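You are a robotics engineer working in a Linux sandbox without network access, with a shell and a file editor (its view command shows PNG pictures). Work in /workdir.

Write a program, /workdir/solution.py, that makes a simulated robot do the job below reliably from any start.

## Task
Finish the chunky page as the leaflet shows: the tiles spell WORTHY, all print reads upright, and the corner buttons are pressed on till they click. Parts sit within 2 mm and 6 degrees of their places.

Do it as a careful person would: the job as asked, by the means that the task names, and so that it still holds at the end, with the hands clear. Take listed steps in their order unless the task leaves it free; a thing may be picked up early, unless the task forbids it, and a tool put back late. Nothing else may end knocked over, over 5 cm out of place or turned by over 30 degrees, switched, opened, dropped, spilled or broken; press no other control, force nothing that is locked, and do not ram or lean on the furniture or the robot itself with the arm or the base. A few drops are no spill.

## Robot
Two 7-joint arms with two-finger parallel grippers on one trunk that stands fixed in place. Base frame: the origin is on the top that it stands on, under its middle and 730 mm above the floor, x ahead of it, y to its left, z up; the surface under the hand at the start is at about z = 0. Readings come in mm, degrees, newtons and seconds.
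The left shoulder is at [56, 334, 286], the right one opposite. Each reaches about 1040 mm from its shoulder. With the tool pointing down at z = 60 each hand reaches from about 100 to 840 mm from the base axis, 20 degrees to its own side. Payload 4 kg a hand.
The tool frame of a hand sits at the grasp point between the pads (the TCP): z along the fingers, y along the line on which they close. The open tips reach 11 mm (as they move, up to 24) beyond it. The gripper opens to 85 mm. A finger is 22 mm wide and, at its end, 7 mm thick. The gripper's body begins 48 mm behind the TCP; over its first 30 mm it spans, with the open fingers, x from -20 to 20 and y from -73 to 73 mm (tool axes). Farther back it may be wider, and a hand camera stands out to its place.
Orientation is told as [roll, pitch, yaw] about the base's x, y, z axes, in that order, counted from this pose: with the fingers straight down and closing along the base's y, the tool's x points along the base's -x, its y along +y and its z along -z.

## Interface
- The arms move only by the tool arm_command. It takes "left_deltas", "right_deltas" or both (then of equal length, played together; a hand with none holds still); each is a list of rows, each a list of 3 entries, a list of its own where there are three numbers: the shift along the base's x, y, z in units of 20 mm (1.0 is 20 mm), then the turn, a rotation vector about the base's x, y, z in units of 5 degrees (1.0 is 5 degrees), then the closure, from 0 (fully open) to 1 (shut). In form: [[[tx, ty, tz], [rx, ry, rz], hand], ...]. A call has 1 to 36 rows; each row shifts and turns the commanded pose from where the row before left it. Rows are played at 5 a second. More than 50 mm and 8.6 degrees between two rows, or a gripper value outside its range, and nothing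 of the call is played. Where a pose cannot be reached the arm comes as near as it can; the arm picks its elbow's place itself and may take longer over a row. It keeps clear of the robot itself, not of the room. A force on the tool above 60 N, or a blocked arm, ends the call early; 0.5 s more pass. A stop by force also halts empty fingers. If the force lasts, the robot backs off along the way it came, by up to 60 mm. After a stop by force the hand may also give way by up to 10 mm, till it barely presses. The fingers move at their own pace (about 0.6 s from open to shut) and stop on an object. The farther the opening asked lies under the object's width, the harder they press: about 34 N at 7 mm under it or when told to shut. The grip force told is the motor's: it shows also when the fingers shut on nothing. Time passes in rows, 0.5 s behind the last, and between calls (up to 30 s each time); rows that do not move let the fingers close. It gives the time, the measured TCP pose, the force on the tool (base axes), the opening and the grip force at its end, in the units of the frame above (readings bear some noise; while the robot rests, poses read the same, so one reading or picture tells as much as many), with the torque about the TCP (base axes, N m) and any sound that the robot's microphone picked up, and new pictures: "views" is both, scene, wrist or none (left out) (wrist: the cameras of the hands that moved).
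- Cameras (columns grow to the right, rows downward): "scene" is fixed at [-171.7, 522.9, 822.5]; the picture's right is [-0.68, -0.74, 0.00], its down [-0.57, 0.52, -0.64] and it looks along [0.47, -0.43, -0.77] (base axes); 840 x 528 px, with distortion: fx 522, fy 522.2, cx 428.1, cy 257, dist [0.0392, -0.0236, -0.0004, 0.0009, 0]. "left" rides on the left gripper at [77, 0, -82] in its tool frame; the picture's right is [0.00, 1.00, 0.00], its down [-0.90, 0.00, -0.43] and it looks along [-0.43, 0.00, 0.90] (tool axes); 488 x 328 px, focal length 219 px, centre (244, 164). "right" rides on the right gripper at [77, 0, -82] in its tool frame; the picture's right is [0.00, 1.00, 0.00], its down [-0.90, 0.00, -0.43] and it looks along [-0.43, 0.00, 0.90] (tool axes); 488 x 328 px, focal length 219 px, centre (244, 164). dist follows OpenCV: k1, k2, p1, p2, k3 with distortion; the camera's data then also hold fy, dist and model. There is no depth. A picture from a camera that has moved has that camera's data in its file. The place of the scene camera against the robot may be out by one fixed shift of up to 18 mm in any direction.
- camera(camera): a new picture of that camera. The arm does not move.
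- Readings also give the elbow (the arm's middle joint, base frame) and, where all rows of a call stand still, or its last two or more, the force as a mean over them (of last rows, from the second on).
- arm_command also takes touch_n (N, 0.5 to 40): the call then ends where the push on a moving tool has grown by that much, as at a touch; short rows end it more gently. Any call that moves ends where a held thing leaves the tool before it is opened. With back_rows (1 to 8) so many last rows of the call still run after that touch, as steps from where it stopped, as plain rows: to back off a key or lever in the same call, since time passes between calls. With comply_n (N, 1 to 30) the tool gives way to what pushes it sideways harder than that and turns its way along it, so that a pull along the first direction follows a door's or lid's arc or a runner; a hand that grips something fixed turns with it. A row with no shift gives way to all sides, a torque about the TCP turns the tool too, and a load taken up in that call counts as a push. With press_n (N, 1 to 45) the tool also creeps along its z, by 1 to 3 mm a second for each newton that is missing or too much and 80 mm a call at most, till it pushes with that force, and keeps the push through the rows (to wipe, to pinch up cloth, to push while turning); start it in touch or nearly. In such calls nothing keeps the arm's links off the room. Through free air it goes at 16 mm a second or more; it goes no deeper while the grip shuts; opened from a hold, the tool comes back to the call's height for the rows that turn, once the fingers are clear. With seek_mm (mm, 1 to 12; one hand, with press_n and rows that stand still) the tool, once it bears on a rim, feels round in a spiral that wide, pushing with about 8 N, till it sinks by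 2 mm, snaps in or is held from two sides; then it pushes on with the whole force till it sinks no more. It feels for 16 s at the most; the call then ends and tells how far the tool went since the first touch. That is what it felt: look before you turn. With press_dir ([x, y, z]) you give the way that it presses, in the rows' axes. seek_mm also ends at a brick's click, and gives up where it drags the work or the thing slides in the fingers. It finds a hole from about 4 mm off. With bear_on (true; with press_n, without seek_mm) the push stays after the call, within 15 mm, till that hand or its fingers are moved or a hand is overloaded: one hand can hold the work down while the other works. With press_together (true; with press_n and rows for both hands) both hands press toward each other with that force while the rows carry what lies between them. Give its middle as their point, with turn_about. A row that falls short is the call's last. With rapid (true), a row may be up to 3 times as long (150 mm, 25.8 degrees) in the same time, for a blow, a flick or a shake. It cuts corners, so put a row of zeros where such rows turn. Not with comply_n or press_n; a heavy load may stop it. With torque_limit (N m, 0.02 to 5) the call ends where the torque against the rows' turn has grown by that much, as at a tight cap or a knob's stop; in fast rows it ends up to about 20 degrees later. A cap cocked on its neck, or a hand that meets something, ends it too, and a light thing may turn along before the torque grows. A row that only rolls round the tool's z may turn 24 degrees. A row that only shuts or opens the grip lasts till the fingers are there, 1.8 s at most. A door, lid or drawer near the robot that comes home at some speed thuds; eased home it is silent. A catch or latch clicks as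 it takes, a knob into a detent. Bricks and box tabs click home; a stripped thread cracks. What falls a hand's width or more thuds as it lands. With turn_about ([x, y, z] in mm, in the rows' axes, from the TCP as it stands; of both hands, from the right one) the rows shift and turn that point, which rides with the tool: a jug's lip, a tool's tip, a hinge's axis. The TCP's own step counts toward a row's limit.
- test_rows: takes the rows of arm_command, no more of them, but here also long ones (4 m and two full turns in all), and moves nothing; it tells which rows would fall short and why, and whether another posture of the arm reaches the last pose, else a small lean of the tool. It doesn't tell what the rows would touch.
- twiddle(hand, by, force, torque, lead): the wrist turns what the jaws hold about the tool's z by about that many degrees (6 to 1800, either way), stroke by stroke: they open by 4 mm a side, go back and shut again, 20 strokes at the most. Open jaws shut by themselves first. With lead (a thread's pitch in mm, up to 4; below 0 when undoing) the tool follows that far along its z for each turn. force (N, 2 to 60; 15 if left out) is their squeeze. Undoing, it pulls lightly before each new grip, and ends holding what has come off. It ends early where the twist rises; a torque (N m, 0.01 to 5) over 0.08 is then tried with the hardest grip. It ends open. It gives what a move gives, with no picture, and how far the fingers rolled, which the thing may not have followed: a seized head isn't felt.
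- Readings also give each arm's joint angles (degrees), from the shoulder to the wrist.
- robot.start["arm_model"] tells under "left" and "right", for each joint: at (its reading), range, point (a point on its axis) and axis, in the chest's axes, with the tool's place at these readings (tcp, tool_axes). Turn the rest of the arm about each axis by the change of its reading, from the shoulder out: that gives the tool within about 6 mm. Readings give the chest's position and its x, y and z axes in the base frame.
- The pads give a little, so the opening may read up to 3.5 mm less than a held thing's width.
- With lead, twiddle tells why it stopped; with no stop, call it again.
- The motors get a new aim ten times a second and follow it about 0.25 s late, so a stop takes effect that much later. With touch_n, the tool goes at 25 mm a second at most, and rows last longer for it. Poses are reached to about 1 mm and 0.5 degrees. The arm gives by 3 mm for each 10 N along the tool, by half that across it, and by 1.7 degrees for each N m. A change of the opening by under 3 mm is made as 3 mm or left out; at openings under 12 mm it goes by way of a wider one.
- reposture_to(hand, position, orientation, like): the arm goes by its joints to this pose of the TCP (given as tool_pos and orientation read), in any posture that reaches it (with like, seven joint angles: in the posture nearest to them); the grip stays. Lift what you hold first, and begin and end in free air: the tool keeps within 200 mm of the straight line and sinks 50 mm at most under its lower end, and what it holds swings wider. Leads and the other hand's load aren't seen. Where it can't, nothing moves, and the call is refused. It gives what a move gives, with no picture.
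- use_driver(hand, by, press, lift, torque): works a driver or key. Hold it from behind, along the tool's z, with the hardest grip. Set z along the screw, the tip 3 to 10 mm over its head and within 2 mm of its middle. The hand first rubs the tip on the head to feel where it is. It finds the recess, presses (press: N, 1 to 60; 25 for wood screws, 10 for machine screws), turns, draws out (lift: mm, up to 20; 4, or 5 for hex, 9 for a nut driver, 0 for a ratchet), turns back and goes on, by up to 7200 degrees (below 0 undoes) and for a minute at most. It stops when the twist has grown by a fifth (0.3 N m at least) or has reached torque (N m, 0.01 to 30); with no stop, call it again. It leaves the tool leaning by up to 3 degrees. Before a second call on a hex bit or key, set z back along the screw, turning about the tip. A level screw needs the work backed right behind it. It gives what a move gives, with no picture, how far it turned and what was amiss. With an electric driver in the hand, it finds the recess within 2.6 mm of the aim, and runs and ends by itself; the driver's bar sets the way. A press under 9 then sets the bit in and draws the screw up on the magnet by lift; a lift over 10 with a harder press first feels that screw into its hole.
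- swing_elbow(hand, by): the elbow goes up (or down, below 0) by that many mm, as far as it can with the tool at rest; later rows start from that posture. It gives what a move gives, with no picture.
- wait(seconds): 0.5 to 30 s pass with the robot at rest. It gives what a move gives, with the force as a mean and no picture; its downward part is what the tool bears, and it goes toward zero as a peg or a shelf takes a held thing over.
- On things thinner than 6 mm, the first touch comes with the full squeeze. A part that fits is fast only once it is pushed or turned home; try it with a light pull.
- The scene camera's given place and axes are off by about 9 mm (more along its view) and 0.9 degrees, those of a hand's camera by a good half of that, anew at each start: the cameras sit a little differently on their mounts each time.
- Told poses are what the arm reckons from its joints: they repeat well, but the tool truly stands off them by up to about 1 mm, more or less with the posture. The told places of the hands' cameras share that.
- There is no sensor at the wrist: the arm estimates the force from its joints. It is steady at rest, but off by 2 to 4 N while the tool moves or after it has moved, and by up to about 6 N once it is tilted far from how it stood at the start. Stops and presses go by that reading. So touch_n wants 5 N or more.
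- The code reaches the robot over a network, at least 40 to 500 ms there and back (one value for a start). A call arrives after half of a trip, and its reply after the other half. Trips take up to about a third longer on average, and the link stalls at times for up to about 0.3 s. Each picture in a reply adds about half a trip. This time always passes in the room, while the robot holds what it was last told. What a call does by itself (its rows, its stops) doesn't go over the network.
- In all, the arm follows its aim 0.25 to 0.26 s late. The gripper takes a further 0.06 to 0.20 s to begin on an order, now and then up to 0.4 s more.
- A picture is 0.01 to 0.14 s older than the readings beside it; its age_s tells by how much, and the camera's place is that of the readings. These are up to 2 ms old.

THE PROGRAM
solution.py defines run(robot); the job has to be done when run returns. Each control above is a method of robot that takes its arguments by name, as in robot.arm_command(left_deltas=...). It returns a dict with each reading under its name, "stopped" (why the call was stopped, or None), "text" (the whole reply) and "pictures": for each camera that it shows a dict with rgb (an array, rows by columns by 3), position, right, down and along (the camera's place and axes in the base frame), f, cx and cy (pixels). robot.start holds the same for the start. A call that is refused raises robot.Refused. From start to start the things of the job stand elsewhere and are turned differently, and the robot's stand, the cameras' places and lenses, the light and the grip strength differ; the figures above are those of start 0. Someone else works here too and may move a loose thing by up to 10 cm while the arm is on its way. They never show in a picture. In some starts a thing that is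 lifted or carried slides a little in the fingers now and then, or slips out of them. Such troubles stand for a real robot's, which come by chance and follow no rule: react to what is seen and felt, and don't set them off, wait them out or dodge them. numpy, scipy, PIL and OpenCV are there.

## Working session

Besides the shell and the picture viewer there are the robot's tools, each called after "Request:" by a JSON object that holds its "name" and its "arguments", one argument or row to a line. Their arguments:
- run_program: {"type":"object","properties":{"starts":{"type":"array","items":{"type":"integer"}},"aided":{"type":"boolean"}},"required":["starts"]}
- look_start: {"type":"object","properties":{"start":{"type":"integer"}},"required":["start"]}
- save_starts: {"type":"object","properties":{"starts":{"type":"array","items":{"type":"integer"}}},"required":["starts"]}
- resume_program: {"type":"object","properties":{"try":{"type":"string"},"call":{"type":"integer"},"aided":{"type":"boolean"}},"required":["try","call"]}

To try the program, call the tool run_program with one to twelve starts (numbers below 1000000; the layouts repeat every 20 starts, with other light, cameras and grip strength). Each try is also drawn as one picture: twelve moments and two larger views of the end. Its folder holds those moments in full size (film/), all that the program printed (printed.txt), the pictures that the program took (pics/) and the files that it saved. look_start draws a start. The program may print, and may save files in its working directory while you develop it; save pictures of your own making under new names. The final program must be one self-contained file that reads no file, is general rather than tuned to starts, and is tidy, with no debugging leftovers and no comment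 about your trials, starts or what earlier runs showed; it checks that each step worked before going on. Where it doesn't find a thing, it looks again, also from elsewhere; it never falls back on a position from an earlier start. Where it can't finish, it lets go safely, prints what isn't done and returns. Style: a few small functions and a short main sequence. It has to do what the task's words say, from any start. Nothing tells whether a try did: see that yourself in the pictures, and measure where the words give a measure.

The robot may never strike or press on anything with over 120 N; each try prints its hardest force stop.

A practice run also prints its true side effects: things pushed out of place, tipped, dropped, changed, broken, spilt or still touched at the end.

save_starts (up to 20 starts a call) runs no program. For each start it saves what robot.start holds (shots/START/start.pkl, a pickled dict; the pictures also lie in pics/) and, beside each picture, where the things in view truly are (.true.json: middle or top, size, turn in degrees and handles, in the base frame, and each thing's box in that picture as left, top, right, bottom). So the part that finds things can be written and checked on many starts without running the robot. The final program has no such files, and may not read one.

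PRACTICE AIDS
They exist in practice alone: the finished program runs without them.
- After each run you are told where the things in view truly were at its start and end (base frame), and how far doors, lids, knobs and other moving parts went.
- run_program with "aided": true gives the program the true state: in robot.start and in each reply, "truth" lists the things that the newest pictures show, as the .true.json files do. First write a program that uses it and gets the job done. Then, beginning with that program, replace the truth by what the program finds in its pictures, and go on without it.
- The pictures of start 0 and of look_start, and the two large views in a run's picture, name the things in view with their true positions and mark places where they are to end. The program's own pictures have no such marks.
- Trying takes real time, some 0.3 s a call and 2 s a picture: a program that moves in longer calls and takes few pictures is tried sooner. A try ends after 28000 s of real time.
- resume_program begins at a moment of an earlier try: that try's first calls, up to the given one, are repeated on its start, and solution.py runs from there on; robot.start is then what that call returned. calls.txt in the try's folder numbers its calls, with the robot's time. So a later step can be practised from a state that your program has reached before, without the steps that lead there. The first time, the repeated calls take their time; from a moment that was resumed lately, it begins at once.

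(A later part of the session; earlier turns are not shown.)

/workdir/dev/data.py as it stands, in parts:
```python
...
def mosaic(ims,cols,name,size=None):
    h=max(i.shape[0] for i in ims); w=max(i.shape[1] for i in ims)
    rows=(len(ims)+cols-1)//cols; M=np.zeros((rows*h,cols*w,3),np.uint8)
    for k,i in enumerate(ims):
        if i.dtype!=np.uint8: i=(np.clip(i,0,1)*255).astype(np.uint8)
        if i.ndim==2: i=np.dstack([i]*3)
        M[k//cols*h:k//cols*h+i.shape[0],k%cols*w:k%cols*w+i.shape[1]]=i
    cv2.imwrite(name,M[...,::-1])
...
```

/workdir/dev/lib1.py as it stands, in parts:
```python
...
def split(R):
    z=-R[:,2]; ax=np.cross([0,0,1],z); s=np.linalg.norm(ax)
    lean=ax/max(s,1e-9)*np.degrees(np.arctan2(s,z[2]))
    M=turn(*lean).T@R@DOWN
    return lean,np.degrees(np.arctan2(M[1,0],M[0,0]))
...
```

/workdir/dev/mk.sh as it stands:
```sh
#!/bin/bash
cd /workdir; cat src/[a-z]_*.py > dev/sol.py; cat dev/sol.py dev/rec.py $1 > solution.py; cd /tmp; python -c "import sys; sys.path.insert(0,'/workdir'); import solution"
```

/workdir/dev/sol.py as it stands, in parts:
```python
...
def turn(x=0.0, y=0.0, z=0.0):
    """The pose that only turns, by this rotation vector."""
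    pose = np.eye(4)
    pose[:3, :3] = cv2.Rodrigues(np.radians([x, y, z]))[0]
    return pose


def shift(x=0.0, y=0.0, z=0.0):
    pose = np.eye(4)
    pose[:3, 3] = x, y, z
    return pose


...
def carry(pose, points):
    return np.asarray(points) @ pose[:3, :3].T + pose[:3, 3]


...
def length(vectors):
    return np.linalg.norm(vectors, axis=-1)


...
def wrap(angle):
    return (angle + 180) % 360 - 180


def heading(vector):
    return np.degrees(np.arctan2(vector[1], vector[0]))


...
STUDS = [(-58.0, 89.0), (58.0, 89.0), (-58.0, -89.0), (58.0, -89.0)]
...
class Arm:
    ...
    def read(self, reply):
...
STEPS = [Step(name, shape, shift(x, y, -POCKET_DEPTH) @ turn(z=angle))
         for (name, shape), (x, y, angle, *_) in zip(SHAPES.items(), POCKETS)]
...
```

```bash
cd /workdir && cat src/d_parts.py
```

```text
# ---------------------------------------------------------------- the parts

# Paints, once the board sets the white balance: log(red/green), log(blue/green), range of log brightness.
BOARD_RGB = np.array([0.34, 0.48, 0.63])
PAINTS = {
    "pink": (0.28, -0.01, -2.2, 0.1), "orange": (0.45, -0.50, -2.4, -0.3), "yellow": (0.17, -0.78, -2.4, -0.1),
    "green": (-0.29, -0.36, -2.2, -0.2), "teal": (-0.74, 0.03, -2.2, -0.3), "blue": (-0.35, 0.375, -2.0, -0.2),
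    "brown": (0.30, -0.20, -1.8, -0.6), "sheen": (0.21, -0.07, -2.2, -0.2), "wood": (0.15, -0.35, -1.6, -0.1),
    "board": (-0.32, 0.26, -1.9, -0.2), "black": (0.0, 0.01, -3.0, -1.35), "white": (-0.02, 0.02, -1.05, 0.3)}
LETTERS = {
    "W": [[(-6.3, 5), (-3.3, -5), (0, 4.6), (3.3, -5), (6.3, 5)]],
    "O": [[(4.4 * np.cos(a), 4.7 * np.sin(a)) for a in np.linspace(0, 2 * np.pi, 17)]],
    "R": [[(-3.6, -5), (-3.6, 4.6), (1.5, 4.6), (3.6, 3.4), (3.6, 1), (1.5, -0.4), (-3.6, -0.4)], [(1, -1), (4, -5)]],
    "T": [[(-4, 4.6), (4, 4.6)], [(0, 4.6), (0, -5)]],
    "H": [[(-3.5, 5), (-3.5, -5)], [(3.5, 5), (3.5, -5)], [(-3.5, 0.2), (3.5, 0.2)]],
    "Y": [[(-3.6, 5), (0, -0.3), (3.6, 5)], [(0, -0.3), (0, -5)]]}
VERSE = [[(-20, y), (20, y)] for y in (14.3, 10.5, 6.6, 2.7, -1.1, -5)] + [[(-15, -24.3), (15, -24.3), (-15, -25.5)]]
# A butterfly's wings and body as ellipses, in wingspans: x, y, half axes, turn.
WINGS = [(side * x, y, long, short, side * angle) for side in (-1, 1) for x, y, long, short, angle in
         ((0.24, 0.16, 0.29, 0.165, 35), (0.18, -0.16, 0.21, 0.14, -45))] + [(0, 0, 0.055, 0.245, 0)]
SLOTS = [(side * x, y, long, 0.026, side * angle) for side in (-1, 1) for x, y, long, angle in
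         ((0.31, 0.205, 0.135, 35), (0.18, 0.23, 0.1, 52), (0.272, 0.085, 0.092, 17), (0.22, -0.13, 0.076, -30),
          (0.148, -0.21, 0.075, -55))]
UP = np.array([0.0, 0.0, 1.0])
CROSS = np.array([(1, 0, 0), (-1, 0, 0), (0, 1, 0), (0, -1, 0)])


def ellipse(x, y, long, short, angle):
    around = np.linspace(0, 2 * np.pi, 28, endpoint=False)
    points = np.stack([long * np.cos(around), short * np.sin(around)], axis=1) * 1.004
    return carry(shift(x, y) @ turn(z=angle), at_height(points, 0))[:, :2]


def depth_in(polygons, points):
    """How far each point lies inside the polygons; below zero outside."""
    return np.array([max(cv2.pointPolygonTest(np.float32(polygon), tuple(map(float, point[:2])), True)
                         for polygon in polygons) for point in points])


def walls(outline, low, high):
    rim = np.vstack([along_outline(outline, 1.5, 0)[0], at_height(outline, 0)])
    return np.vstack([rim + z * UP for z in np.linspace(low, high, 7)])


def log_colours(view, rgb):
    return np.log(cv2.GaussianBlur(rgb, (0, 0), 0.7) * view.arm.balance + 0.03).astype(np.float32)


def paint_shares(logs):
    """How much each pixel belongs to each paint, which a sheen may make paler."""
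    red, blue, bright = logs[..., 0] - logs[..., 1], logs[..., 2] - logs[..., 1], logs.mean(axis=-1)
    misses = []
    for r, b, low, high in PAINTS.values():
        depth = np.clip((red * r + blue * b) / (r * r + b * b), 0.72, 1.03)
        shade = 0.6 * (bright - bright.clip(low, high))
        misses.append(np.sqrt((red - depth * r) ** 2 + (blue - depth * b) ** 2 + shade ** 2))
    weights = np.exp(-np.minimum(misses, 1) / 0.02)
    return dict(zip(PAINTS, np.float32(weights / (weights.sum(axis=0) + np.exp(-0.22 / 0.02)))))


@functools.lru_cache(maxsize=5)
def colour_maps(view):
    """For each paint, its share of each pixel and how strongly print shows there; and the edges' strength."""
    logs = log_colours(view, view.rgb)
    unslotted = log_colours(view, cv2.morphologyEx(view.rgb, cv2.MORPH_OPEN, cv2.getStructuringElement(2, (5, 5))))
    shares, wings = paint_shares(logs), paint_shares(unslotted)
    red, green, blue = cv2.split(unslotted)
    black = np.clip((-1.15 - blue) / 0.3 + 0.5, 0, 1) * np.clip(2.5 - np.abs(red - green + 0.03) / 0.08, 0, 1)
    edge = np.tanh(length(np.concatenate(np.gradient(logs, axis=(0, 1)), axis=-1)) / 0.12)
    dark = -logs.mean(axis=-1)
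    maps = {paint: (share, dark) for paint, share in shares.items()}
    brown = shares["brown"] + shares["sheen"] + shares["pink"] * np.clip((dark - 1.0) / 0.3, 0, 1)
    pale = np.clip(3 - np.ptp(logs, axis=-1) / 0.09, 0, 1) * np.clip((1.45 - dark) / 0.3, 0, 1)
    maps.update(pink=(shares["pink"] + shares["sheen"], dark), white=(shares["white"], edge), pale=(pale, logs[..., 0]),
                brown=(brown, dark), black=(black, -logs[..., 2]),
                gold=(wings["yellow"] + wings["wood"], logs[..., 0] - 2 * logs[..., 2]))
    return maps, edge


class Shape:
    """A kind of part. Its origin is the middle of its underside; its top layer has one paint."""

    def __init__(self, paint, polygons, height, layer, drawing, foot=None, symmetry=360, underside=None):
        self.paint, self.height, self.symmetry = paint, height, symmetry
        self.solid, self.winged, self.forms = layer == height, foot is not None, [self]
        self.outline = cv2.convexHull(np.float32(np.vstack(polygons)))[:, 0].astype(float)
        self.radius = length(self.outline).max()
        lower = self.outline if foot is None else foot
        self.hull = np.vstack([at_height(lower, 0), at_height(self.outline, height),
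                               at_height(self.outline, 0 if foot is None else height - 3)])
        self.planes = ConvexHull(self.hull).equations
        self.shell = walls(self.outline, height - 3 if self.winged else 0, height)
        self.anchor = np.array([0, 0, height - layer / 2])
        self.build_skin(polygons, layer)
        self.prints = [self.build_print(sheet, side) for sheet, side in ((drawing, 1), (underside, -1))
                       if sheet is not None]

    def build_skin(self, polygons, layer):
        """Points on the painted faces with their normals, and edges with the two faces that meet in each."""
        step = self.radius / 4.5
        rim = [np.vstack(item) for item in zip(*(along_outline(p, step * 0.8, 1.5) for p in polygons))]
        points, tangents, outward = (item[depth_in(polygons, rim[0]) < 0.05] for item in rim)
        ups = np.tile(UP, (len(points), 1))
        edges = [(points + self.height * UP, tangents, outward + ups, ups, outward),
                 (points + (self.height - layer) * UP, tangents, outward - ups, -ups, outward)]
        face = grid(*[np.arange(-4.5, 5) * step] * 2).reshape(-1, 2)
        face = np.vstack([face[depth_in(polygons, face) > 1], (points - 1.2 * outward)[::2, :2]])
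        skin = [(at_height(face, self.height), np.tile(UP, (len(face), 1)))]
        if self.solid:
            skin += [(at_height(face, 0), -skin[0][1])] + [(points + z * UP, outward)
                                                           for z in np.linspace(1.5, self.height - 1.5, 3)]
            sides = along_outline(polygons[0], np.inf, 0)[2]
            edges += [(at_height(polygons[0], z), np.tile(UP, (len(sides), 1)), sides + np.roll(sides, 1, axis=0),
                       sides, np.roll(sides, 1, axis=0)) for z in np.linspace(2, self.height - 2, 4)]
        self.edges = [np.vstack(item) for item in zip(*edges)]
        self.skin, self.normals = (np.vstack(item) for item in zip(*skin))
        self.area = step ** 2 * np.sum(depth_in(polygons, grid(*[np.arange(-4.5, 5) * step] * 2).reshape(-1, 2)) > 0)

    def build_print(self, drawing, side):
        """Points on the top (side 1) or underside (-1), and how much more than their mean the drawing covers each."""
        half, count = np.abs(self.outline).max(axis=0) * (1.15 if self.winged else 0.85), 21 if self.winged else 14
        points = grid(np.linspace(-half[0], half[0], count), np.linspace(-half[1], half[1], count)).reshape(-1, 2)
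        points = points[depth_in([self.outline], points) > (-4 if self.winged else 0.8)]
        ink = sample(cv2.GaussianBlur(drawing, (0, 0), 5 if self.winged else 0.3 * self.radius), points * 5 + 200)
        return at_height(points, max(side, 0) * self.height), unit(ink - ink.mean()), side

    def edges_seen(self, eyes):
        """Which edges show from these directions, and which of them bound the paint."""
        first, second = (eyes @ faces.T > 0.04 for faces in self.edges[3:])
        bounding = (first ^ second) & (self.solid | (eyes[..., 2:] > 0.1))
        sharp = np.sum(self.edges[3] * self.edges[4], axis=1) < 0.5
        return bounding | (first & second & sharp & self.solid), bounding

    def evidence(self, view, poses):
        """For each pose, how well the paint, the edges and the print agree with a view, each from 0 to 1."""
        maps = view.maps(self.paint)
        turns = poses[:, :3, :3]
        eyes = unit(((view.camera[:3, 3] - poses[:, :3, 3])[:, None] @ turns)[:, 0] - self.anchor)
        read = lambda points: sample(maps, view.project(points @ turns.transpose(0, 2, 1) + poses[:, None, :3, 3]))
        mean = lambda values, k, weights: (np.sum(values[..., k] * values[..., 3] * weights, axis=1) /
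                                           (np.sum((0.3 + 0.7 * values[..., 3]) * weights, axis=1) + 1e-6))
        points, tangents, outward = self.edges[:3]
        shown, bounding = self.edges_seen(eyes)
        beyond = unit(np.cross(tangents, eyes[:, None]))
        beyond *= np.sign(np.sum(beyond * outward, axis=-1, keepdims=True))
        pixel = length(view.camera[:3, 3] - poses[0, :3, 3]) / view.focal
        paint = mean(read(self.skin), 0, np.clip(eyes @ self.normals.T - 0.05, 0, 1))
        paint -= mean(read(points + 2 * pixel * beyond), 0, bounding)
        printed = sum(self.print_match(read(spots), ink) * np.clip(5 * side * eyes[:, 2], 0, 1)
                      for spots, ink, side in self.prints)
        evidence = np.stack([paint, mean(read(points), 2, shown), printed], axis=1)
        return evidence * (1 if self.solid else np.clip(1.7 * eyes[:, 2:] - 0.1, 0, 1))

    def print_match(self, values, ink):
        dark, free = values[..., 1], values[..., 3]
        dark = free * (dark - np.sum(dark * free, axis=1, keepdims=True) / (free.sum(axis=1, keepdims=True) + 1e-6))
        return dark @ ink / np.hypot(length(dark), 0.04 * len(ink) ** 0.5) - 0.25 * (self.solid and self.symmetry > 0)

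    def score(self, views, poses):
        weights = [0.15, 0.8, 1.5] if self is PLAQUE else [0.7, 0.4, 1.5] if self.winged else [1, 0.5, 1]
        return np.mean([self.evidence(view, poses) @ weights for view in views], axis=0)

    def match(self, view, pose):
        return self.score([view], pose[None])[0]


class Overturned(Shape):
    """A butterfly on its back: the pale backs of its wings, and on them the foot by which it is taken."""

    def __init__(self, wings, foot):
        super().__init__("pale", wings, 3, 1, drawn(patches=[(wing, 1.0) for wing in wings]), foot)
        self.hull = np.vstack([self.hull, at_height(foot, 15)])
        self.planes, self.shell = ConvexHull(self.hull).equations, walls(foot, 3, 15)


def drawn(strokes=(), patches=()):
    """A drawing at five pixels to the mm, of strokes and of patches with their shades."""
    sheet, pixels = np.zeros((400, 400), np.float32), lambda points: np.int32(np.array(points) * 5 + 200.5)
    cv2.polylines(sheet, [pixels(line) for line in strokes], False, 1.0, 10)
    for outline, shade in patches:
        cv2.fillConvexPoly(sheet, pixels(outline), shade)
    return sheet


def tile(letter, paint):
    return Shape(paint, [trapezoid(0, 0, 0, 19, 19, 22)], 14, 14, drawn(LETTERS[letter]),
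                 symmetry=180 if letter in "OH" else 360)


def butterfly(span, paint, pocket):
    wings, slots = ([ellipse(*np.array(oval) * [span, span, span, span, 1]) for oval in ovals]
                    for ovals in (WINGS, SLOTS))
    drawing = drawn(patches=[(wing, 1.0) for wing in wings] + [(slot, 0.1) for slot in slots])
    foot = trapezoid(0, 0, 0, *np.array(pocket[3:]) - 1.1)
    shape = Shape(paint, wings, 15, 1, drawing, foot)
    shape.forms.append(Overturned(wings, foot))
    return shape


BUTTON = Shape("brown", [ellipse(0, 0, 9, 9, 0)], 10.5, 10.5, drawn([ellipse(0, 0, 6.6, 6.6, 0)]), symmetry=0,
               underside=drawn(patches=[(ellipse(0, 0, 3.3, 3.3, 0), 1.0)]))
PLAQUE = Shape("white", [trapezoid(0, 0, 0, 54, 54, 72)], 13, 0, drawn(VERSE))
SHAPES = {f"tile {letter}": tile(letter, paint) for letter, paint in zip("WORTHY", PAINTS)}
SHAPES.update({"plaque": PLAQUE, "large butterfly": butterfly(54, "black", POCKETS[7]),
               "small butterfly": butterfly(40, "black", POCKETS[8]),
               "gold butterfly": butterfly(46, "gold", POCKETS[9])})


# ---------------------------------------------------------------- finding parts

def blobs(view, shape):
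    """Pixels at the middles of patches that have about the paint and size of a part."""
    paint, _, edge, _ = cv2.split(view.maps(shape.paint))
    if shape is PLAQUE:
        layers = [(trapezoid(0, y, 0, width, width, height), shade) for y, width, height, shade in
                  ((0, 57, 75, 1.0), (0, 48, 66, 0.0), (4.6, 40, 22, 1.0), (-25, 31, 4, 1.0))]
        match, pose = search_pattern(view, edge, BOARD_TOP + shape.height, layers, 24)
        return view.project(carry(pose, [[0, 0, 0]]))[:int(match > 0.35)]
    patches = np.uint8((cv2.GaussianBlur(paint, (0, 0), 1.2) > (0.4 if shape.winged else 0.5)) & (view.free > 0))
    _, _, sizes, middles = cv2.connectedComponentsWithStats(patches)
    rays = view.unproject(middles, BOARD_TOP + shape.anchor[2]) - view.camera[:3, 3]
    facing = np.clip(-unit(rays)[:, 2], 0.7 if shape.solid else 0.1, 1)
    depths = rays @ view.camera[:3, 2]
    ratio = sizes[:, 4] * (depths / view.focal) ** 2 * depths / length(rays) / facing / shape.area
    return middles[1:][((ratio > (0.1 if shape.winged else 0.2)) & (ratio < 2.8) & (length(rays) < 650))[1:]]


def new_on_page(view, _shape):
    """Pixels about which the page shows edges that its print doesn't have."""
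    page = track_page(view, view.arm.page, view.arm.reference)
    if page is None:
        return np.zeros((0, 2))
    (flat, seen), (pattern, known) = page_print(view, page), view.arm.reference
    now, before = (length(np.stack(np.gradient(np.log(image + 0.05)), axis=-1)) for image in (flat, pattern))
    new = np.clip(now - cv2.dilate(before, np.ones((5, 5))), 0, 0.05) * (seen & known)
    new = cv2.GaussianBlur(new, (0, 0), 12)
    peaks = (new == cv2.dilate(new, np.ones((25, 25)))) & (new > 0.002)
    return view.project(carry(page, PRINT_GRID[peaks]))


def levels_at(page, point):
    """Heights of the surfaces that a part near this point may rest on."""
    local = carry(inverse(page), point)[:2]
    board, sheet = np.max(np.abs(local - [0, 20]) - [400, 160]), np.max(np.abs(local) - PAGE_HALF)
    pocket = length(local - np.array(POCKETS)[:, :2]).min()
    return [z for z, there in ((0.0, board > -22), (BOARD_TOP, board < 22 and sheet > -10), (PAGE_TOP, sheet < 10),
                               (PAGE_TOP - POCKET_DEPTH, pocket < 12), (PAGE_TOP + 10, sheet < 0)) if there]


def resting(shape, view, pixels, turns, levels):
    """Poses with these orientations, seen at these pixels, whose lowest points lie on these levels."""
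    heights = levels - (turns[:, 2] @ (shape.hull - shape.anchor).T).min(axis=1)
    poses = np.tile(np.eye(4), (len(turns), 1, 1))
    poses[:, :3, :3] = turns
    poses[:, :3, 3] = view.unproject(pixels, heights[:, None]) - turns @ shape.anchor
    return poses


def search_pose(shape, views, pixel, page, count=2500):
    """The resting pose near a pixel of the first view that fits all views best, and its score."""
    random = np.random.default_rng(0)
    levels = levels_at(page, views[0].unproject(pixel, BOARD_TOP + shape.anchor[2]))
    lying = [turn(x=90), turn(x=-90), turn(y=90), turn(y=-90), turn(x=180)] if shape.solid else []
    flat = [(turn(z=yaw) @ side)[:3, :3] for side in [np.eye(4)] + lying for yaw in range(0, 360, 12) for _ in levels]
    flat += flat[:30 * len(levels)] * 6
    loose = Rotation.random(4 * count, random).as_matrix()
    turns = np.vstack([flat, loose[loose[:, 2, 2] > (-1 if shape.solid else 0.3)][:count]])
    levels, tilted = np.resize(levels, len(turns)), np.arange(len(turns)) >= len(flat)
    stray = shape.radius * views[0].focal / length(views[0].unproject(pixel, 0) - views[0].camera[:3, 3])
    pixels = pixel + random.normal(size=(len(turns), 2)) * stray * random.choice([0, 0.1, 0.25], (len(turns), 1))
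    rate = lambda p, t, k: shape.score(views, resting(shape, views[0], p, t, levels[k])) - 0.12 * tilted[k]
    kinds = np.arange(len(turns))
    scores = rate(pixels, turns, kinds)
    for keep, spread in ((40, 1), (40, 0.8), (24, 0.6), (16, 0.45), (10, 0.3), (6, 0.2), (4, 0.12), (3, 0.07)):
        order = np.argsort(-scores)
        best = np.r_[order[tilted[kinds[order]]][:keep], order[~tilted[kinds[order]]][:keep // 2 + 1]]
        parents = np.repeat(best, 500 // len(best))
        steps = random.normal(size=(len(parents), 5)) * spread * (np.r_[-1, parents[:-1]] == parents)[:, None]
        steps[:, :2] *= tilted[kinds[parents], None]
        turns = Rotation.from_rotvec(steps[:, :3] * 0.14).as_matrix() @ turns[parents]
        pixels, kinds = pixels[parents] + steps[:, 3:] * stray * 0.13, kinds[parents]
        scores = rate(pixels, turns, kinds)
        winners = np.argmax(scores.reshape(len(best), -1), axis=1) + np.arange(len(best)) * (500 // len(best))
        pixels, turns, kinds, scores = pixels[winners], turns[winners], kinds[winners], scores[winners]
    best = [np.argmax(scores)]
    return resting(shape, views[0], pixels[best], turns[best], levels[kinds[best]])[0], scores[best[0]]


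def part_edges(shape, view, pose, reach):
    """Edges of a part that a view shows: their points on the part, their pixels and their normals."""
    points, tangents, outward = shape.edges[:3]
    shown, bounding = shape.edges_seen(unit(carry(inverse(pose), view.camera[:3, 3]) - shape.anchor))
    world = carry(pose, points)
    pixels, normals = view.across(world, tangents @ pose[:3, :3].T, outward @ pose[:3, :3].T)
    offsets, contrast = view.snap(pixels, normals, reach, view.maps(shape.paint)[..., 0].copy(), bounding)
    good = shown & (contrast > 0.03) & view.sees(world)
    return points[good], (pixels + offsets[:, None] * normals)[good], normals[good]


def fit_edges(shape, views, pose, prior, reaches=(3, 2, 1.5)):
    """The pose refined on the part's edges, held by prior(pose)."""
    for reach in reaches:
        found = [part_edges(shape, view, pose, reach) for view in views]
        misfit = lambda x: np.concatenate([edge_misfit(v, nudged(pose, x), e) for v, e in zip(views, found)])
        change = solve(misfit, lambda x: np.r_[prior(nudged(pose, x)), x / 5], 6, reach / 3)
        pose = nudged(pose, change)
    return pose


def fit_resting(shape, views, pose):
    """A pose from search_pose, refined."""
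    lowest = lambda other: carry(other, shape.hull)[:, 2].min()
    flat = np.abs(pose[2, :3]).max() > 0.9999
    prior = lambda other: np.r_[(lowest(other) - lowest(pose)) / 0.3, (other - pose)[2, :3] * (500 if flat else 10)]
    return fit_edges(shape, views, pose, prior)


def search_near(shape, view, pose, axes, spread):
    """The best fitting pose about a given one, shifted and turned in these axes by about spread."""
    random, centre = np.random.default_rng(0), placed(axes, carry(pose, shape.anchor))
    steps = np.zeros((1, 6))
    for share in (1, 0.5, 0.3, 0.15, 0.08):
        steps = np.vstack([steps, np.resize(steps, (500, 6)) + random.normal(size=(500, 6)) * spread * share])
        moves = np.tile(np.eye(4), (len(steps), 1, 1))
        moves[:, :3, 3], moves[:, :3, :3] = steps[:, :3], Rotation.from_rotvec(np.radians(steps[:, 3:])).as_matrix()
        poses = centre @ moves @ inverse(centre) @ pose
        order = np.argsort(-shape.score([view], poses) + 0.01 * np.sum((steps / spread) ** 2, axis=1))
        steps = steps[order[:5]]
    return poses[order[0]]


def in_work_area(page, point):
    """Whether a loose part may lie here: about the board, before the leaflet and not under the robot."""
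    x, y = carry(inverse(page), point)[:2]
    return abs(x) < 530 and y < (260 if abs(x) > 190 else 195) and point[0] > -40 and length(point[:2]) > 55


def on_page(page, points, margin=0.0):
    return np.all(np.abs(carry(inverse(page), points)[..., :2]) < PAGE_HALF + margin, axis=-1)


def candidates(shape, views, page, where, seeds=blobs):
    """Poses at which the views show something like this part, the likeliest first."""
    fits = [search_pose(shape, [view], pixel, page, 300) for view in views for pixel in seeds(view, shape)
            if where(view.unproject(pixel, BOARD_TOP + shape.anchor[2]))]
    found = []
    for pose, score in sorted(fits, key=lambda fit: -fit[1]):
        near = lambda fit: length(fit[0][:2, 3] - pose[:2, 3]) < shape.radius + 5
        if not any(map(near, found)):
            found.append((pose, score + 0.05 * min(sum(map(near, fits)) - 1, 2)))
    return sorted(found, key=lambda fit: -fit[1])
```

```bash
cd /workdir && dev/mk.sh && cp dev/sol.py solution.py && wc -l solution.py && awk 'length>120' solution.py; grep -n "open(\|truth\|pickle\|import \|print(" solution.py; python - <<'E'
import ast,re
s=open('/workdir/solution.py').read(); t=ast.parse(s)
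names=[n.name for n in ast.walk(t) if isinstance(n,(ast.FunctionDef,ast.ClassDef))]+[x.id for n in t.body if isinstance(n,ast.Assign) for y in n.targets for x in ast.walk(y) if isinstance(x,ast.Name)]
print([n for n in set(names) if len(re.findall(r'\b'+n+r'\b',s))<2])
E
```

```text
1714 solution.py
7:import contextlib
8:import functools
9:import itertools
10:import re
11:from collections import namedtuple
13:import cv2
14:import numpy as np
15:from scipy.spatial import ConvexHull
16:from scipy.spatial.transform import Rotation
303:def page_print(view, page):
309:def match_print(view, page, reference, reach):
313:    flat, seen = page_print(view, page)
335:        found = list(match_print(view, page, reference, reach))
442:        self.prints = [self.build_print(sheet, side) for sheet, side in ((drawing, 1), (underside, -1))
466:    def build_print(self, drawing, side):
580:    (flat, seen), (pattern, known) = page_print(view, page), view.arm.reference
1080:    arm.reference = page_print(close[-1], fit_pockets(close[-1], arm.page)[0])
1707:            print("Held up:", trouble)
1714:    print(f"Not done: {missing}" if missing else "The page is finished.")
['run']
```

Request:
{"name": "run_program", "arguments": {
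  "starts": [106,115,114,109,117,102]
}}

```text
start 106: the program ran to its end; ended at 1360 s after 704 calls; force stops 0; side effects: none; picture: runs/025_start106/film.png
truly, at the start (base frame, mm): pink letter tile middle [286.0, 401.0, 15.0], turned -95.0 degrees; orange letter tile middle [480.0, 255.0, 15.0], turned 25.0 degrees; yellow letter tile middle [396.0, 572.0, 15.0], turned 144.0 degrees; green letter tile middle [196.0, 376.0, 15.0], turned 38.0 degrees; teal letter tile middle [104.0, 506.0, 7.0], turned 56.0 degrees; blue letter tile middle [389.0, 522.0, 15.0], turned 178.0 degrees; verse plaque middle [500.0, 489.0, 15.0], turned -150.0 degrees; large chunky butterfly middle [471.0, -28.0, 16.0], turned -50.0 degrees; small chunky butterfly middle [502.0, -152.0, 16.0], turned 40.0 degrees; gold chunky butterfly middle [479.0, -217.0, 16.0], turned -179.0 degrees; corner button middle [466.0, 77.0, 13.0], turned -101.0 degrees; corner button middle [332.0, -167.0, 13.0], turned 179.0 degrees; corner button middle [262.0, -195.0, 13.0], turned -46.0 degrees; corner button middle [262.0, 64.0, 13.0], turned 43.0 degrees; shut green tin middle [357.0, 675.0, 11.0], turned -85.0 degrees; chunky page middle [335.0, 180.0, 14.0], turned -90.0 degrees
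truly, at the end (base frame, mm): pink letter tile middle [396.0, 238.0, 17.0], turned -89.0 degrees; orange letter tile middle [395.0, 215.0, 17.0], turned 90.0 degrees; yellow letter tile middle [396.0, 192.0, 17.0], turned -90.0 degrees; green letter tile middle [396.0, 170.0, 17.0], turned -89.0 degrees; teal letter tile middle [396.0, 146.0, 17.0], turned -90.0 degrees; blue letter tile middle [396.0, 124.0, 17.0], turned -90.0 degrees; verse plaque middle [324.0, 156.0, 17.0], turned -94.0 degrees; large chunky butterfly middle [349.0, 219.0, 18.0], turned -70.0 degrees; small chunky butterfly middle [290.0, 216.0, 18.0], turned -109.0 degrees; gold chunky butterfly middle [260.0, 168.0, 18.0], turned -80.0 degrees; corner button middle [424.0, 239.0, 19.0], turned -154.0 degrees; corner button middle [246.0, 238.0, 19.0], turned -134.0 degrees; corner button middle [247.0, 122.0, 19.0], turned -26.0 degrees; corner button middle [425.0, 123.0, 19.0], turned 32.0 degrees; shut green tin middle [357.0, 675.0, 11.0], turned -85.0 degrees; blue ribbon reel middle [345.0, -315.0, 9.0], turned -90.0 degrees
The page is finished.

start 115: the program ran to its end; ended at 996 s after 567 calls; force stops 0; side effects: none; picture: runs/025_start115/film.png
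truly, at the start (base frame, mm): pink letter tile middle [190.0, 452.0, 15.0], turned -15.0 degrees; orange letter tile middle [392.0, 342.0, 15.0], turned 60.0 degrees; yellow letter tile middle [415.0, 488.0, 15.0], turned -121.0 degrees; blue letter tile middle [303.0, 482.0, 15.0], turned -96.0 degrees; verse plaque middle [395.0, 420.0, 15.0], turned -90.0 degrees; large chunky butterfly middle [437.0, 140.0, 16.0], turned 55.0 degrees; small chunky butterfly middle [280.0, -159.0, 16.0], turned 42.0 degrees; gold chunky butterfly middle [450.0, -167.0, 16.0], turned -94.0 degrees; corner button middle [430.0, 10.0, 13.0], turned -105.0 degrees; corner button middle [408.0, -131.0, 13.0], turned -16.0 degrees; corner button middle [250.0, -76.0, 13.0], turned -147.0 degrees; corner button middle [159.0, -3.0, 13.0], turned -87.0 degrees; shut green tin middle [307.0, 675.0, 11.0], turned -85.0 degrees; page leaflet middle [579.0, 203.0, 133.0], turned -91.0 degrees; chunky page middle [285.0, 180.0, 14.0], turned -90.0 degrees; blue project board middle [305.0, 180.0, 8.0], turned -90.0 degrees
truly, at the end (base frame, mm): pink letter tile middle [346.0, 237.0, 17.0], turned -91.0 degrees; orange letter tile middle [345.0, 214.0, 17.0], turned 89.0 degrees; yellow letter tile middle [345.0, 191.0, 17.0], turned -90.0 degrees; green letter tile middle [345.0, 169.0, 17.0], turned -90.0 degrees; teal letter tile middle [344.0, 146.0, 17.0], turned 90.0 degrees; blue letter tile middle [345.0, 124.0, 17.0], turned -90.0 degrees; verse plaque middle [273.0, 157.0, 17.0], turned -95.0 degrees; large chunky butterfly middle [298.0, 219.0, 18.0], turned -71.0 degrees; small chunky butterfly middle [240.0, 216.0, 18.0], turned -110.0 degrees; gold chunky butterfly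 middle [209.0, 169.0, 18.0], turned -81.0 degrees; corner button middle [196.0, 239.0, 19.0], turned -49.0 degrees; corner button middle [374.0, 122.0, 19.0], turned 17.0 degrees; corner button middle [196.0, 123.0, 19.0], turned -125.0 degrees; corner button middle [374.0, 238.0, 19.0], turned -85.0 degrees; shut green tin middle [307.0, 675.0, 11.0], turned -85.0 degrees; blue ribbon reel middle [295.0, -315.0, 9.0], turned -90.0 degrees
The page is finished.

start 114: the program ran to its end; ended at 1165 s after 658 calls; force stops 0; side effects: none; picture: runs/025_start114/film.png
truly, at the start (base frame, mm): pink letter tile middle [282.0, 404.0, 15.0], turned -104.0 degrees; orange letter tile middle [370.0, 261.0, 15.0], turned 96.0 degrees; yellow letter tile middle [381.0, 390.0, 15.0], turned 105.0 degrees; green letter tile middle [181.0, 71.0, 10.0], turned 152.0 degrees; teal letter tile middle [199.0, 491.0, 15.0], turned -157.0 degrees; blue letter tile middle [358.0, 496.0, 15.0], turned -66.0 degrees; verse plaque middle [473.0, 387.0, 15.0], turned -70.0 degrees; large chunky butterfly middle [366.0, -84.0, 16.0], turned 101.0 degrees; small chunky butterfly middle [332.0, -166.0, 16.0], turned 141.0 degrees; gold chunky butterfly middle [371.0, -236.0, 16.0], turned -42.0 degrees; corner button middle [335.0, -25.0, 13.0], turned -74.0 degrees; corner button middle [524.0, -200.0, 5.0], turned -110.0 degrees; corner button middle [181.0, -5.0, 5.0], turned -47.0 degrees; corner button middle [184.0, -93.0, 5.0], turned -89.0 degrees; chunky page middle [335.0, 130.0, 14.0], turned -90.0 degrees; blue project board middle [355.0, 130.0, 8.0], turned -90.0 degrees
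truly, at the end (base frame, mm): pink letter tile middle [396.0, 188.0, 17.0], turned -91.0 degrees; orange letter tile middle [396.0, 164.0, 17.0], turned 89.0 degrees; yellow letter tile middle [396.0, 141.0, 17.0], turned -90.0 degrees; green letter tile middle [396.0, 118.0, 17.0], turned -90.0 degrees; teal letter tile middle [396.0, 96.0, 17.0], turned 90.0 degrees; blue letter tile middle [396.0, 73.0, 17.0], turned -91.0 degrees; verse plaque middle [324.0, 106.0, 17.0], turned -94.0 degrees; large chunky butterfly middle [349.0, 168.0, 18.0], turned -70.0 degrees; small chunky butterfly middle [290.0, 166.0, 18.0], turned -110.0 degrees; gold chunky butterfly middle [260.0, 119.0, 18.0], turned -80.0 degrees; corner button middle [425.0, 188.0, 19.0], turned 21.0 degrees; corner button middle [246.0, 73.0, 19.0], turned -109.0 degrees; corner button middle [247.0, 189.0, 19.0], turned -48.0 degrees; corner button middle [424.0, 72.0, 19.0], turned -37.0 degrees; blue ribbon reel middle [345.0, -365.0, 9.0], turned -90.0 degrees; shut green tin middle [357.0, 625.0, 11.0], turned -85.0 degrees
The page is finished.

start 109: the program ran to its end; ended at 950 s after 512 calls; force stops 0; side effects: none; picture: runs/025_start109/film.png
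truly, at the start (base frame, mm): pink letter tile middle [285.0, 419.0, 15.0], turned 69.0 degrees; orange letter tile middle [472.0, 125.0, 15.0], turned -96.0 degrees; yellow letter tile middle [410.0, 382.0, 15.0], turned 128.0 degrees; green letter tile middle [304.0, 518.0, 15.0], turned -167.0 degrees; teal letter tile middle [244.0, 546.0, 7.0], turned -35.0 degrees; blue letter tile middle [417.0, 484.0, 15.0], turned -81.0 degrees; verse plaque middle [507.0, 406.0, 15.0], turned 54.0 degrees; large chunky butterfly middle [487.0, -20.0, 16.0], turned 161.0 degrees; small chunky butterfly middle [498.0, -251.0, 16.0], turned 152.0 degrees; gold chunky butterfly middle [311.0, -244.0, 16.0], turned -136.0 degrees; corner button middle [378.0, -1.0, 13.0], turned 59.0 degrees; corner button middle [383.0, -197.0, 13.0], turned 38.0 degrees; corner button middle [213.0, -227.0, 13.0], turned 171.0 degrees; corner button middle [244.0, -14.0, 13.0], turned -46.0 degrees; chunky page middle [335.0, 130.0, 14.0], turned -90.0 degrees; blue project board middle [355.0, 130.0, 8.0], turned -90.0 degrees
truly, at the end (base frame, mm): pink letter tile middle [395.0, 187.0, 17.0], turned -90.0 degrees; orange letter tile middle [395.0, 164.0, 17.0], turned -90.0 degrees; yellow letter tile middle [395.0, 141.0, 17.0], turned -90.0 degrees; green letter tile middle [395.0, 118.0, 17.0], turned -90.0 degrees; teal letter tile middle [395.0, 96.0, 17.0], turned 91.0 degrees; blue letter tile middle [396.0, 73.0, 17.0], turned -90.0 degrees; verse plaque middle [324.0, 106.0, 17.0], turned -94.0 degrees; large chunky butterfly middle [348.0, 169.0, 18.0], turned -70.0 degrees; small chunky butterfly middle [290.0, 165.0, 18.0], turned -110.0 degrees; gold chunky butterfly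 middle [259.0, 118.0, 18.0], turned -79.0 degrees; corner button middle [424.0, 72.0, 19.0], turned 74.0 degrees; corner button middle [424.0, 188.0, 19.0], turned 52.0 degrees; corner button middle [246.0, 72.0, 19.0], turned -179.0 degrees; corner button middle [246.0, 188.0, 19.0], turned -43.0 degrees; shut green tin middle [357.0, 625.0, 11.0], turned -85.0 degrees; blue ribbon reel middle [345.0, -365.0, 9.0], turned -90.0 degrees
The page is finished.

start 117: the program ran to its end; ended at 1334 s after 668 calls; force stops 0; side effects: none; picture: runs/025_start117/film.png
truly, at the start (base frame, mm): pink letter tile middle [158.0, 325.0, 7.0], turned 178.0 degrees; orange letter tile middle [474.0, 134.0, 15.0], turned -118.0 degrees; yellow letter tile middle [502.0, 346.0, 15.0], turned -91.0 degrees; green letter tile middle [298.0, 167.0, 15.0], turned -73.0 degrees; teal letter tile middle [139.0, 69.0, 7.0], turned -61.0 degrees; blue letter tile middle [427.0, 396.0, 15.0], turned 163.0 degrees; verse plaque middle [324.0, 258.0, 15.0], turned -126.0 degrees; large chunky butterfly middle [471.0, -81.0, 16.0], turned -4.0 degrees; small chunky butterfly middle [527.0, -302.0, 9.0], turned -8.0 degrees; gold chunky butterfly middle [328.0, -381.0, 11.0], turned -9.0 degrees; corner button middle [371.0, -72.0, 13.0], turned -85.0 degrees; corner button middle [382.0, -249.0, 13.0], turned 28.0 degrees; corner button middle [211.0, -263.0, 13.0], turned 123.0 degrees; corner button middle [184.0, -120.0, 5.0], turned 151.0 degrees; page leaflet middle [627.0, 30.0, 133.0], turned -90.0 degrees; blue project board middle [355.0, 30.0, 8.0], turned -90.0 degrees
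truly, at the end (base frame, mm): pink letter tile middle [395.0, 87.0, 17.0], turned -91.0 degrees; orange letter tile middle [396.0, 65.0, 17.0], turned -90.0 degrees; yellow letter tile middle [396.0, 42.0, 17.0], turned -90.0 degrees; green letter tile middle [396.0, 19.0, 17.0], turned -90.0 degrees; teal letter tile middle [396.0, -4.0, 17.0], turned -90.0 degrees; blue letter tile middle [396.0, -26.0, 17.0], turned -91.0 degrees; verse plaque middle [324.0, 7.0, 17.0], turned -94.0 degrees; large chunky butterfly middle [348.0, 69.0, 18.0], turned -71.0 degrees; small chunky butterfly middle [291.0, 67.0, 18.0], turned -110.0 degrees; gold chunky butterfly middle [259.0, 19.0, 18.0], turned -80.0 degrees; corner button middle [247.0, 89.0, 19.0], turned 7.0 degrees; corner button middle [425.0, 88.0, 19.0], turned 126.0 degrees; corner button middle [424.0, -28.0, 19.0], turned 139.0 degrees; corner button middle [246.0, -27.0, 19.0], turned 12.0 degrees; shut green tin middle [357.0, 525.0, 11.0], turned -85.0 degrees; blue ribbon reel middle [345.0, -465.0, 9.0], turned -90.0 degrees
The page is finished.

start 102: the program ran to its end; ended at 1062 s after 578 calls; force stops 0; side effects: none; picture: runs/025_start102/film.png
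truly, at the start (base frame, mm): pink letter tile middle [208.0, 320.0, 15.0], turned 46.0 degrees; orange letter tile middle [358.0, -170.0, 15.0], turned -14.0 degrees; yellow letter tile middle [395.0, 309.0, 15.0], turned 92.0 degrees; green letter tile middle [133.0, 123.0, 7.0], turned -82.0 degrees; teal letter tile middle [294.0, 337.0, 13.0], turned -21.0 degrees; blue letter tile middle [410.0, 268.0, 15.0], turned -14.0 degrees; verse plaque middle [318.0, 159.0, 15.0], turned -59.0 degrees; large chunky butterfly middle [326.0, -221.0, 16.0], turned -9.0 degrees; small chunky butterfly middle [316.0, -448.0, 16.0], turned 82.0 degrees; gold chunky butterfly middle [458.0, -451.0, 16.0], turned 177.0 degrees; corner button middle [471.0, -226.0, 13.0], turned -36.0 degrees; corner button middle [406.0, -377.0, 13.0], turned -50.0 degrees; corner button middle [273.0, -322.0, 13.0], turned -80.0 degrees; corner button middle [264.0, -202.0, 13.0], turned -8.0 degrees; page leaflet middle [627.0, -70.0, 133.0], turned -90.0 degrees; blue project board middle [355.0, -70.0, 8.0], turned -90.0 degrees
truly, at the end (base frame, mm): pink letter tile middle [395.0, -13.0, 17.0], turned -90.0 degrees; orange letter tile middle [396.0, -35.0, 17.0], turned -89.0 degrees; yellow letter tile middle [396.0, -59.0, 17.0], turned -89.0 degrees; green letter tile middle [396.0, -81.0, 17.0], turned -89.0 degrees; teal letter tile middle [396.0, -104.0, 17.0], turned -90.0 degrees; blue letter tile middle [396.0, -127.0, 17.0], turned -89.0 degrees; verse plaque middle [324.0, -94.0, 17.0], turned -94.0 degrees; large chunky butterfly middle [348.0, -32.0, 18.0], turned -69.0 degrees; small chunky butterfly middle [290.0, -35.0, 18.0], turned -110.0 degrees; gold chunky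 butterfly middle [260.0, -83.0, 18.0], turned -80.0 degrees; corner button middle [247.0, -129.0, 19.0], turned 28.0 degrees; corner button middle [424.0, -12.0, 19.0], turned 68.0 degrees; corner button middle [425.0, -128.0, 19.0], turned -73.0 degrees; corner button middle [246.0, -13.0, 19.0], turned -3.0 degrees; shut orange tin middle [308.0, 492.0, 11.0], turned -110.0 degrees; blue ribbon reel middle [345.0, -565.0, 9.0], turned -90.0 degrees
The page is finished.
```

View /workdir/runs/025_start106/film.png

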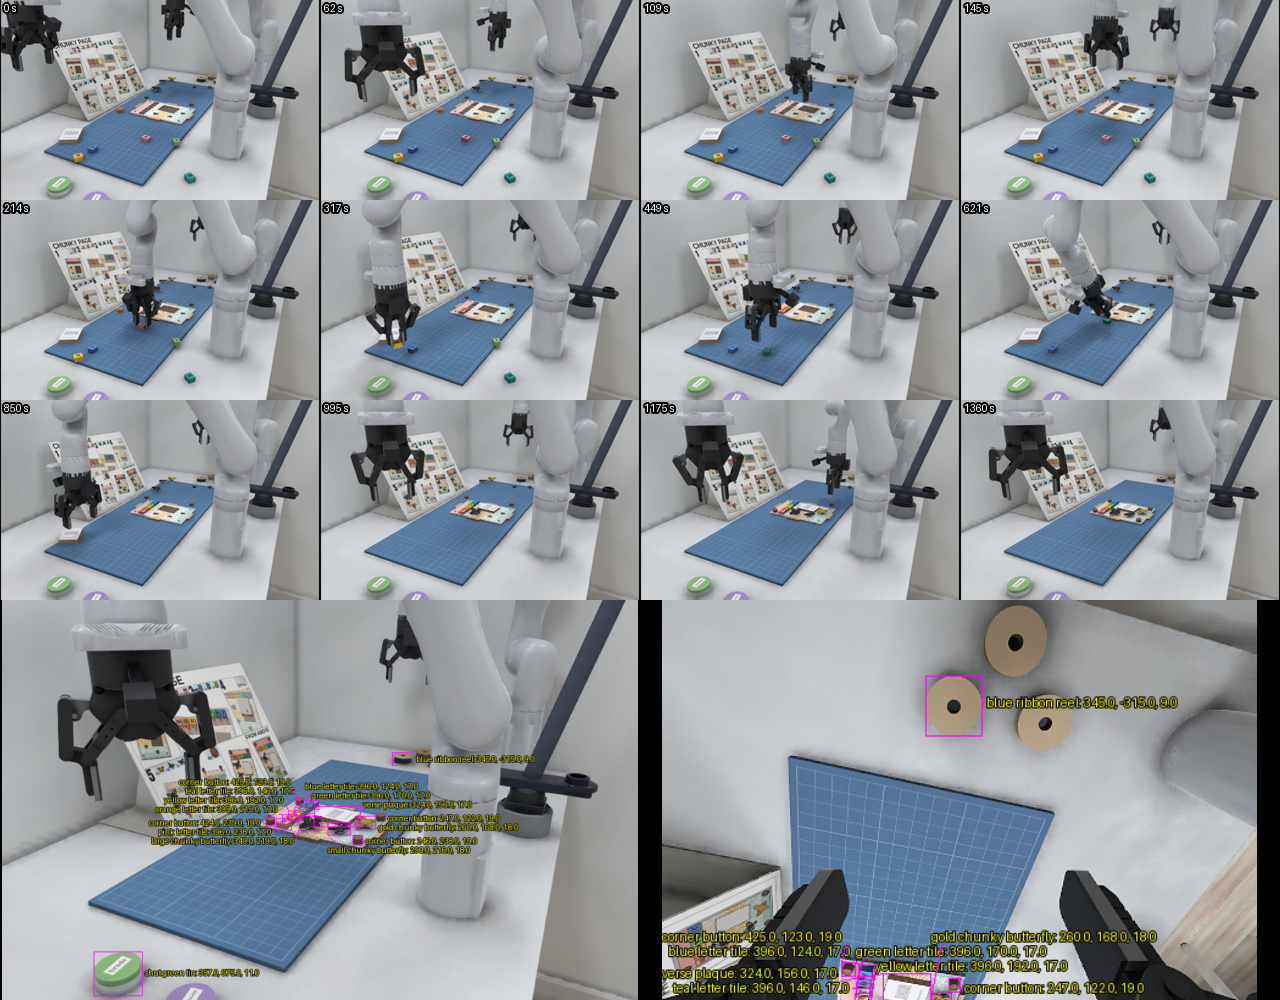

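```bash
cd /workdir; cmp solution.py dev/sol.py && echo same; ls runs/025_start106 runs/025_start106/film; ls runs/025_start106/pics | tail -6; head -5 runs/025_start106/calls.txt
```

```text
same
runs/025_start106:
calls.txt
film
film.png
pics
printed.txt
solution.py

runs/025_start106/film:
00_0s.png
01_62s.png
02_109s.png
03_145s.png
04_214s.png
05_317s.png
06_449s.png
07_621s.png
08_850s.png
09_995s.png
10_1175s.png
11_1360s.png
738_left.json
738_left.png
745_left.json
745_left.png
757_left.json
757_left.png
1 3.0 s reposture_to
2 15.4 s reposture_to
3 17.2 s arm_command
4 27.1 s reposture_to
5 28.6 s arm_command
```

```bash
cd /workdir && cat > dev/final.py <<'E'
from data import *
import sys,re
def errors(parts):
    P=np.array(parts,float); btn=P[10:,:2]; mid=btn.mean(0)
    nominal=np.array([carry(turn(z=-90),[x,y,0])[:2] for x,y in STUDS]); order=[np.argmin(length(btn-mid-n)) for n in nominal]
    b=btn[order]-mid; a=np.degrees(np.arctan2(np.sum(nominal[:,0]*b[:,1]-nominal[:,1]*b[:,0]),np.sum(nominal*b)))
    page=shift(*mid,14)@turn(z=-90+a); out=[]
    for s,p in zip(STEPS[:10],P):
        g=page@s.place; out.append((length(p[:2]-g[:2,3]),abs(wrap((p[3]-heading(g[:,0]))*360/s.shape.symmetry))*s.shape.symmetry/360))
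    return np.array(out).max(0),sorted(set(P[:7,2])),set(P[7:10,2]),set(P[10:,2])
for line in open(sys.argv[1]):
    k,*v=line.split(); print(k,errors(np.array(v,float).reshape(14,4)))
ims=[]
for d in sorted(glob.glob(f'/workdir/runs/{sys.argv[2]}_*')):
    f=max(glob.glob(d+'/pics/*.png'),key=lambda f:int(os.path.basename(f).split('_')[0])); im=cv2.imread(f)[...,::-1].copy(); cv2.putText(im,d[-3:],(4,18),0,.6,(255,255,0),2); ims.append(im)
mosaic(ims,3,'/workdir/dev/end_%s.png'%sys.argv[2])
E
cat > dev/e025.txt <<'E'
106 396 238 17 -89 395 215 17 90 396 192 17 -90 396 170 17 -89 396 146 17 -90 396 124 17 -90 324 156 17 -94 349 219 18 -70 290 216 18 -109 260 168 18 -80 424 239 19 0 246 238 19 0 247 122 19 0 425 123 19 0
115 346 237 17 -91 345 214 17 89 345 191 17 -90 345 169 17 -90 344 146 17 90 345 124 17 -90 273 157 17 -95 298 219 18 -71 240 216 18 -110 209 169 18 -81 196 239 19 0 374 122 19 0 196 123 19 0 374 238 19 0
114 396 188 17 -91 396 164 17 89 396 141 17 -90 396 118 17 -90 396 96 17 90 396 73 17 -91 324 106 17 -94 349 168 18 -70 290 166 18 -110 260 119 18 -80 425 188 19 0 246 73 19 0 247 189 19 0 424 72 19 0
109 395 187 17 -90 395 164 17 -90 395 141 17 -90 395 118 17 -90 395 96 17 91 396 73 17 -90 324 106 17 -94 348 169 18 -70 290 165 18 -110 259 118 18 -79 424 72 19 0 424 188 19 0 246 72 19 0 246 188 19 0
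117 395 87 17 -91 396 65 17 -90 396 42 17 -90 396 19 17 -90 396 -4 17 -90 396 -26 17 -91 324 7 17 -94 348 69 18 -71 291 67 18 -110 259 19 18 -80 247 89 19 0 425 88 19 0 424 -28 19 0 246 -27 19 0
102 395 -13 17 -90 396 -35 17 -89 396 -59 17 -89 396 -81 17 -89 396 -104 17 -90 396 -127 17 -89 324 -94 17 -94 348 -32 18 -69 290 -35 18 -110 260 -83 18 -80 247 -129 19 0 424 -12 19 0 425 -128 19 0 246 -13 19 0
E
cd dev && OMP_NUM_THREADS=1 python final.py e025.txt 025
```

```text
106 (array([1.8 , 0.63]), [np.float64(17.0)], {np.float64(18.0)}, {np.float64(19.0)})
115 (array([1.12, 0.77]), [np.float64(17.0)], {np.float64(18.0)}, {np.float64(19.0)})
114 (array([1.48, 0.63]), [np.float64(17.0)], {np.float64(18.0)}, {np.float64(19.0)})
109 (array([1.42, 1.  ]), [np.float64(17.0)], {np.float64(18.0)}, {np.float64(19.0)})
117 (array([1.4 , 0.63]), [np.float64(17.0)], {np.float64(18.0)}, {np.float64(19.0)})
102 (array([1.34, 0.63]), [np.float64(17.0)], {np.float64(18.0)}, {np.float64(19.0)})
```

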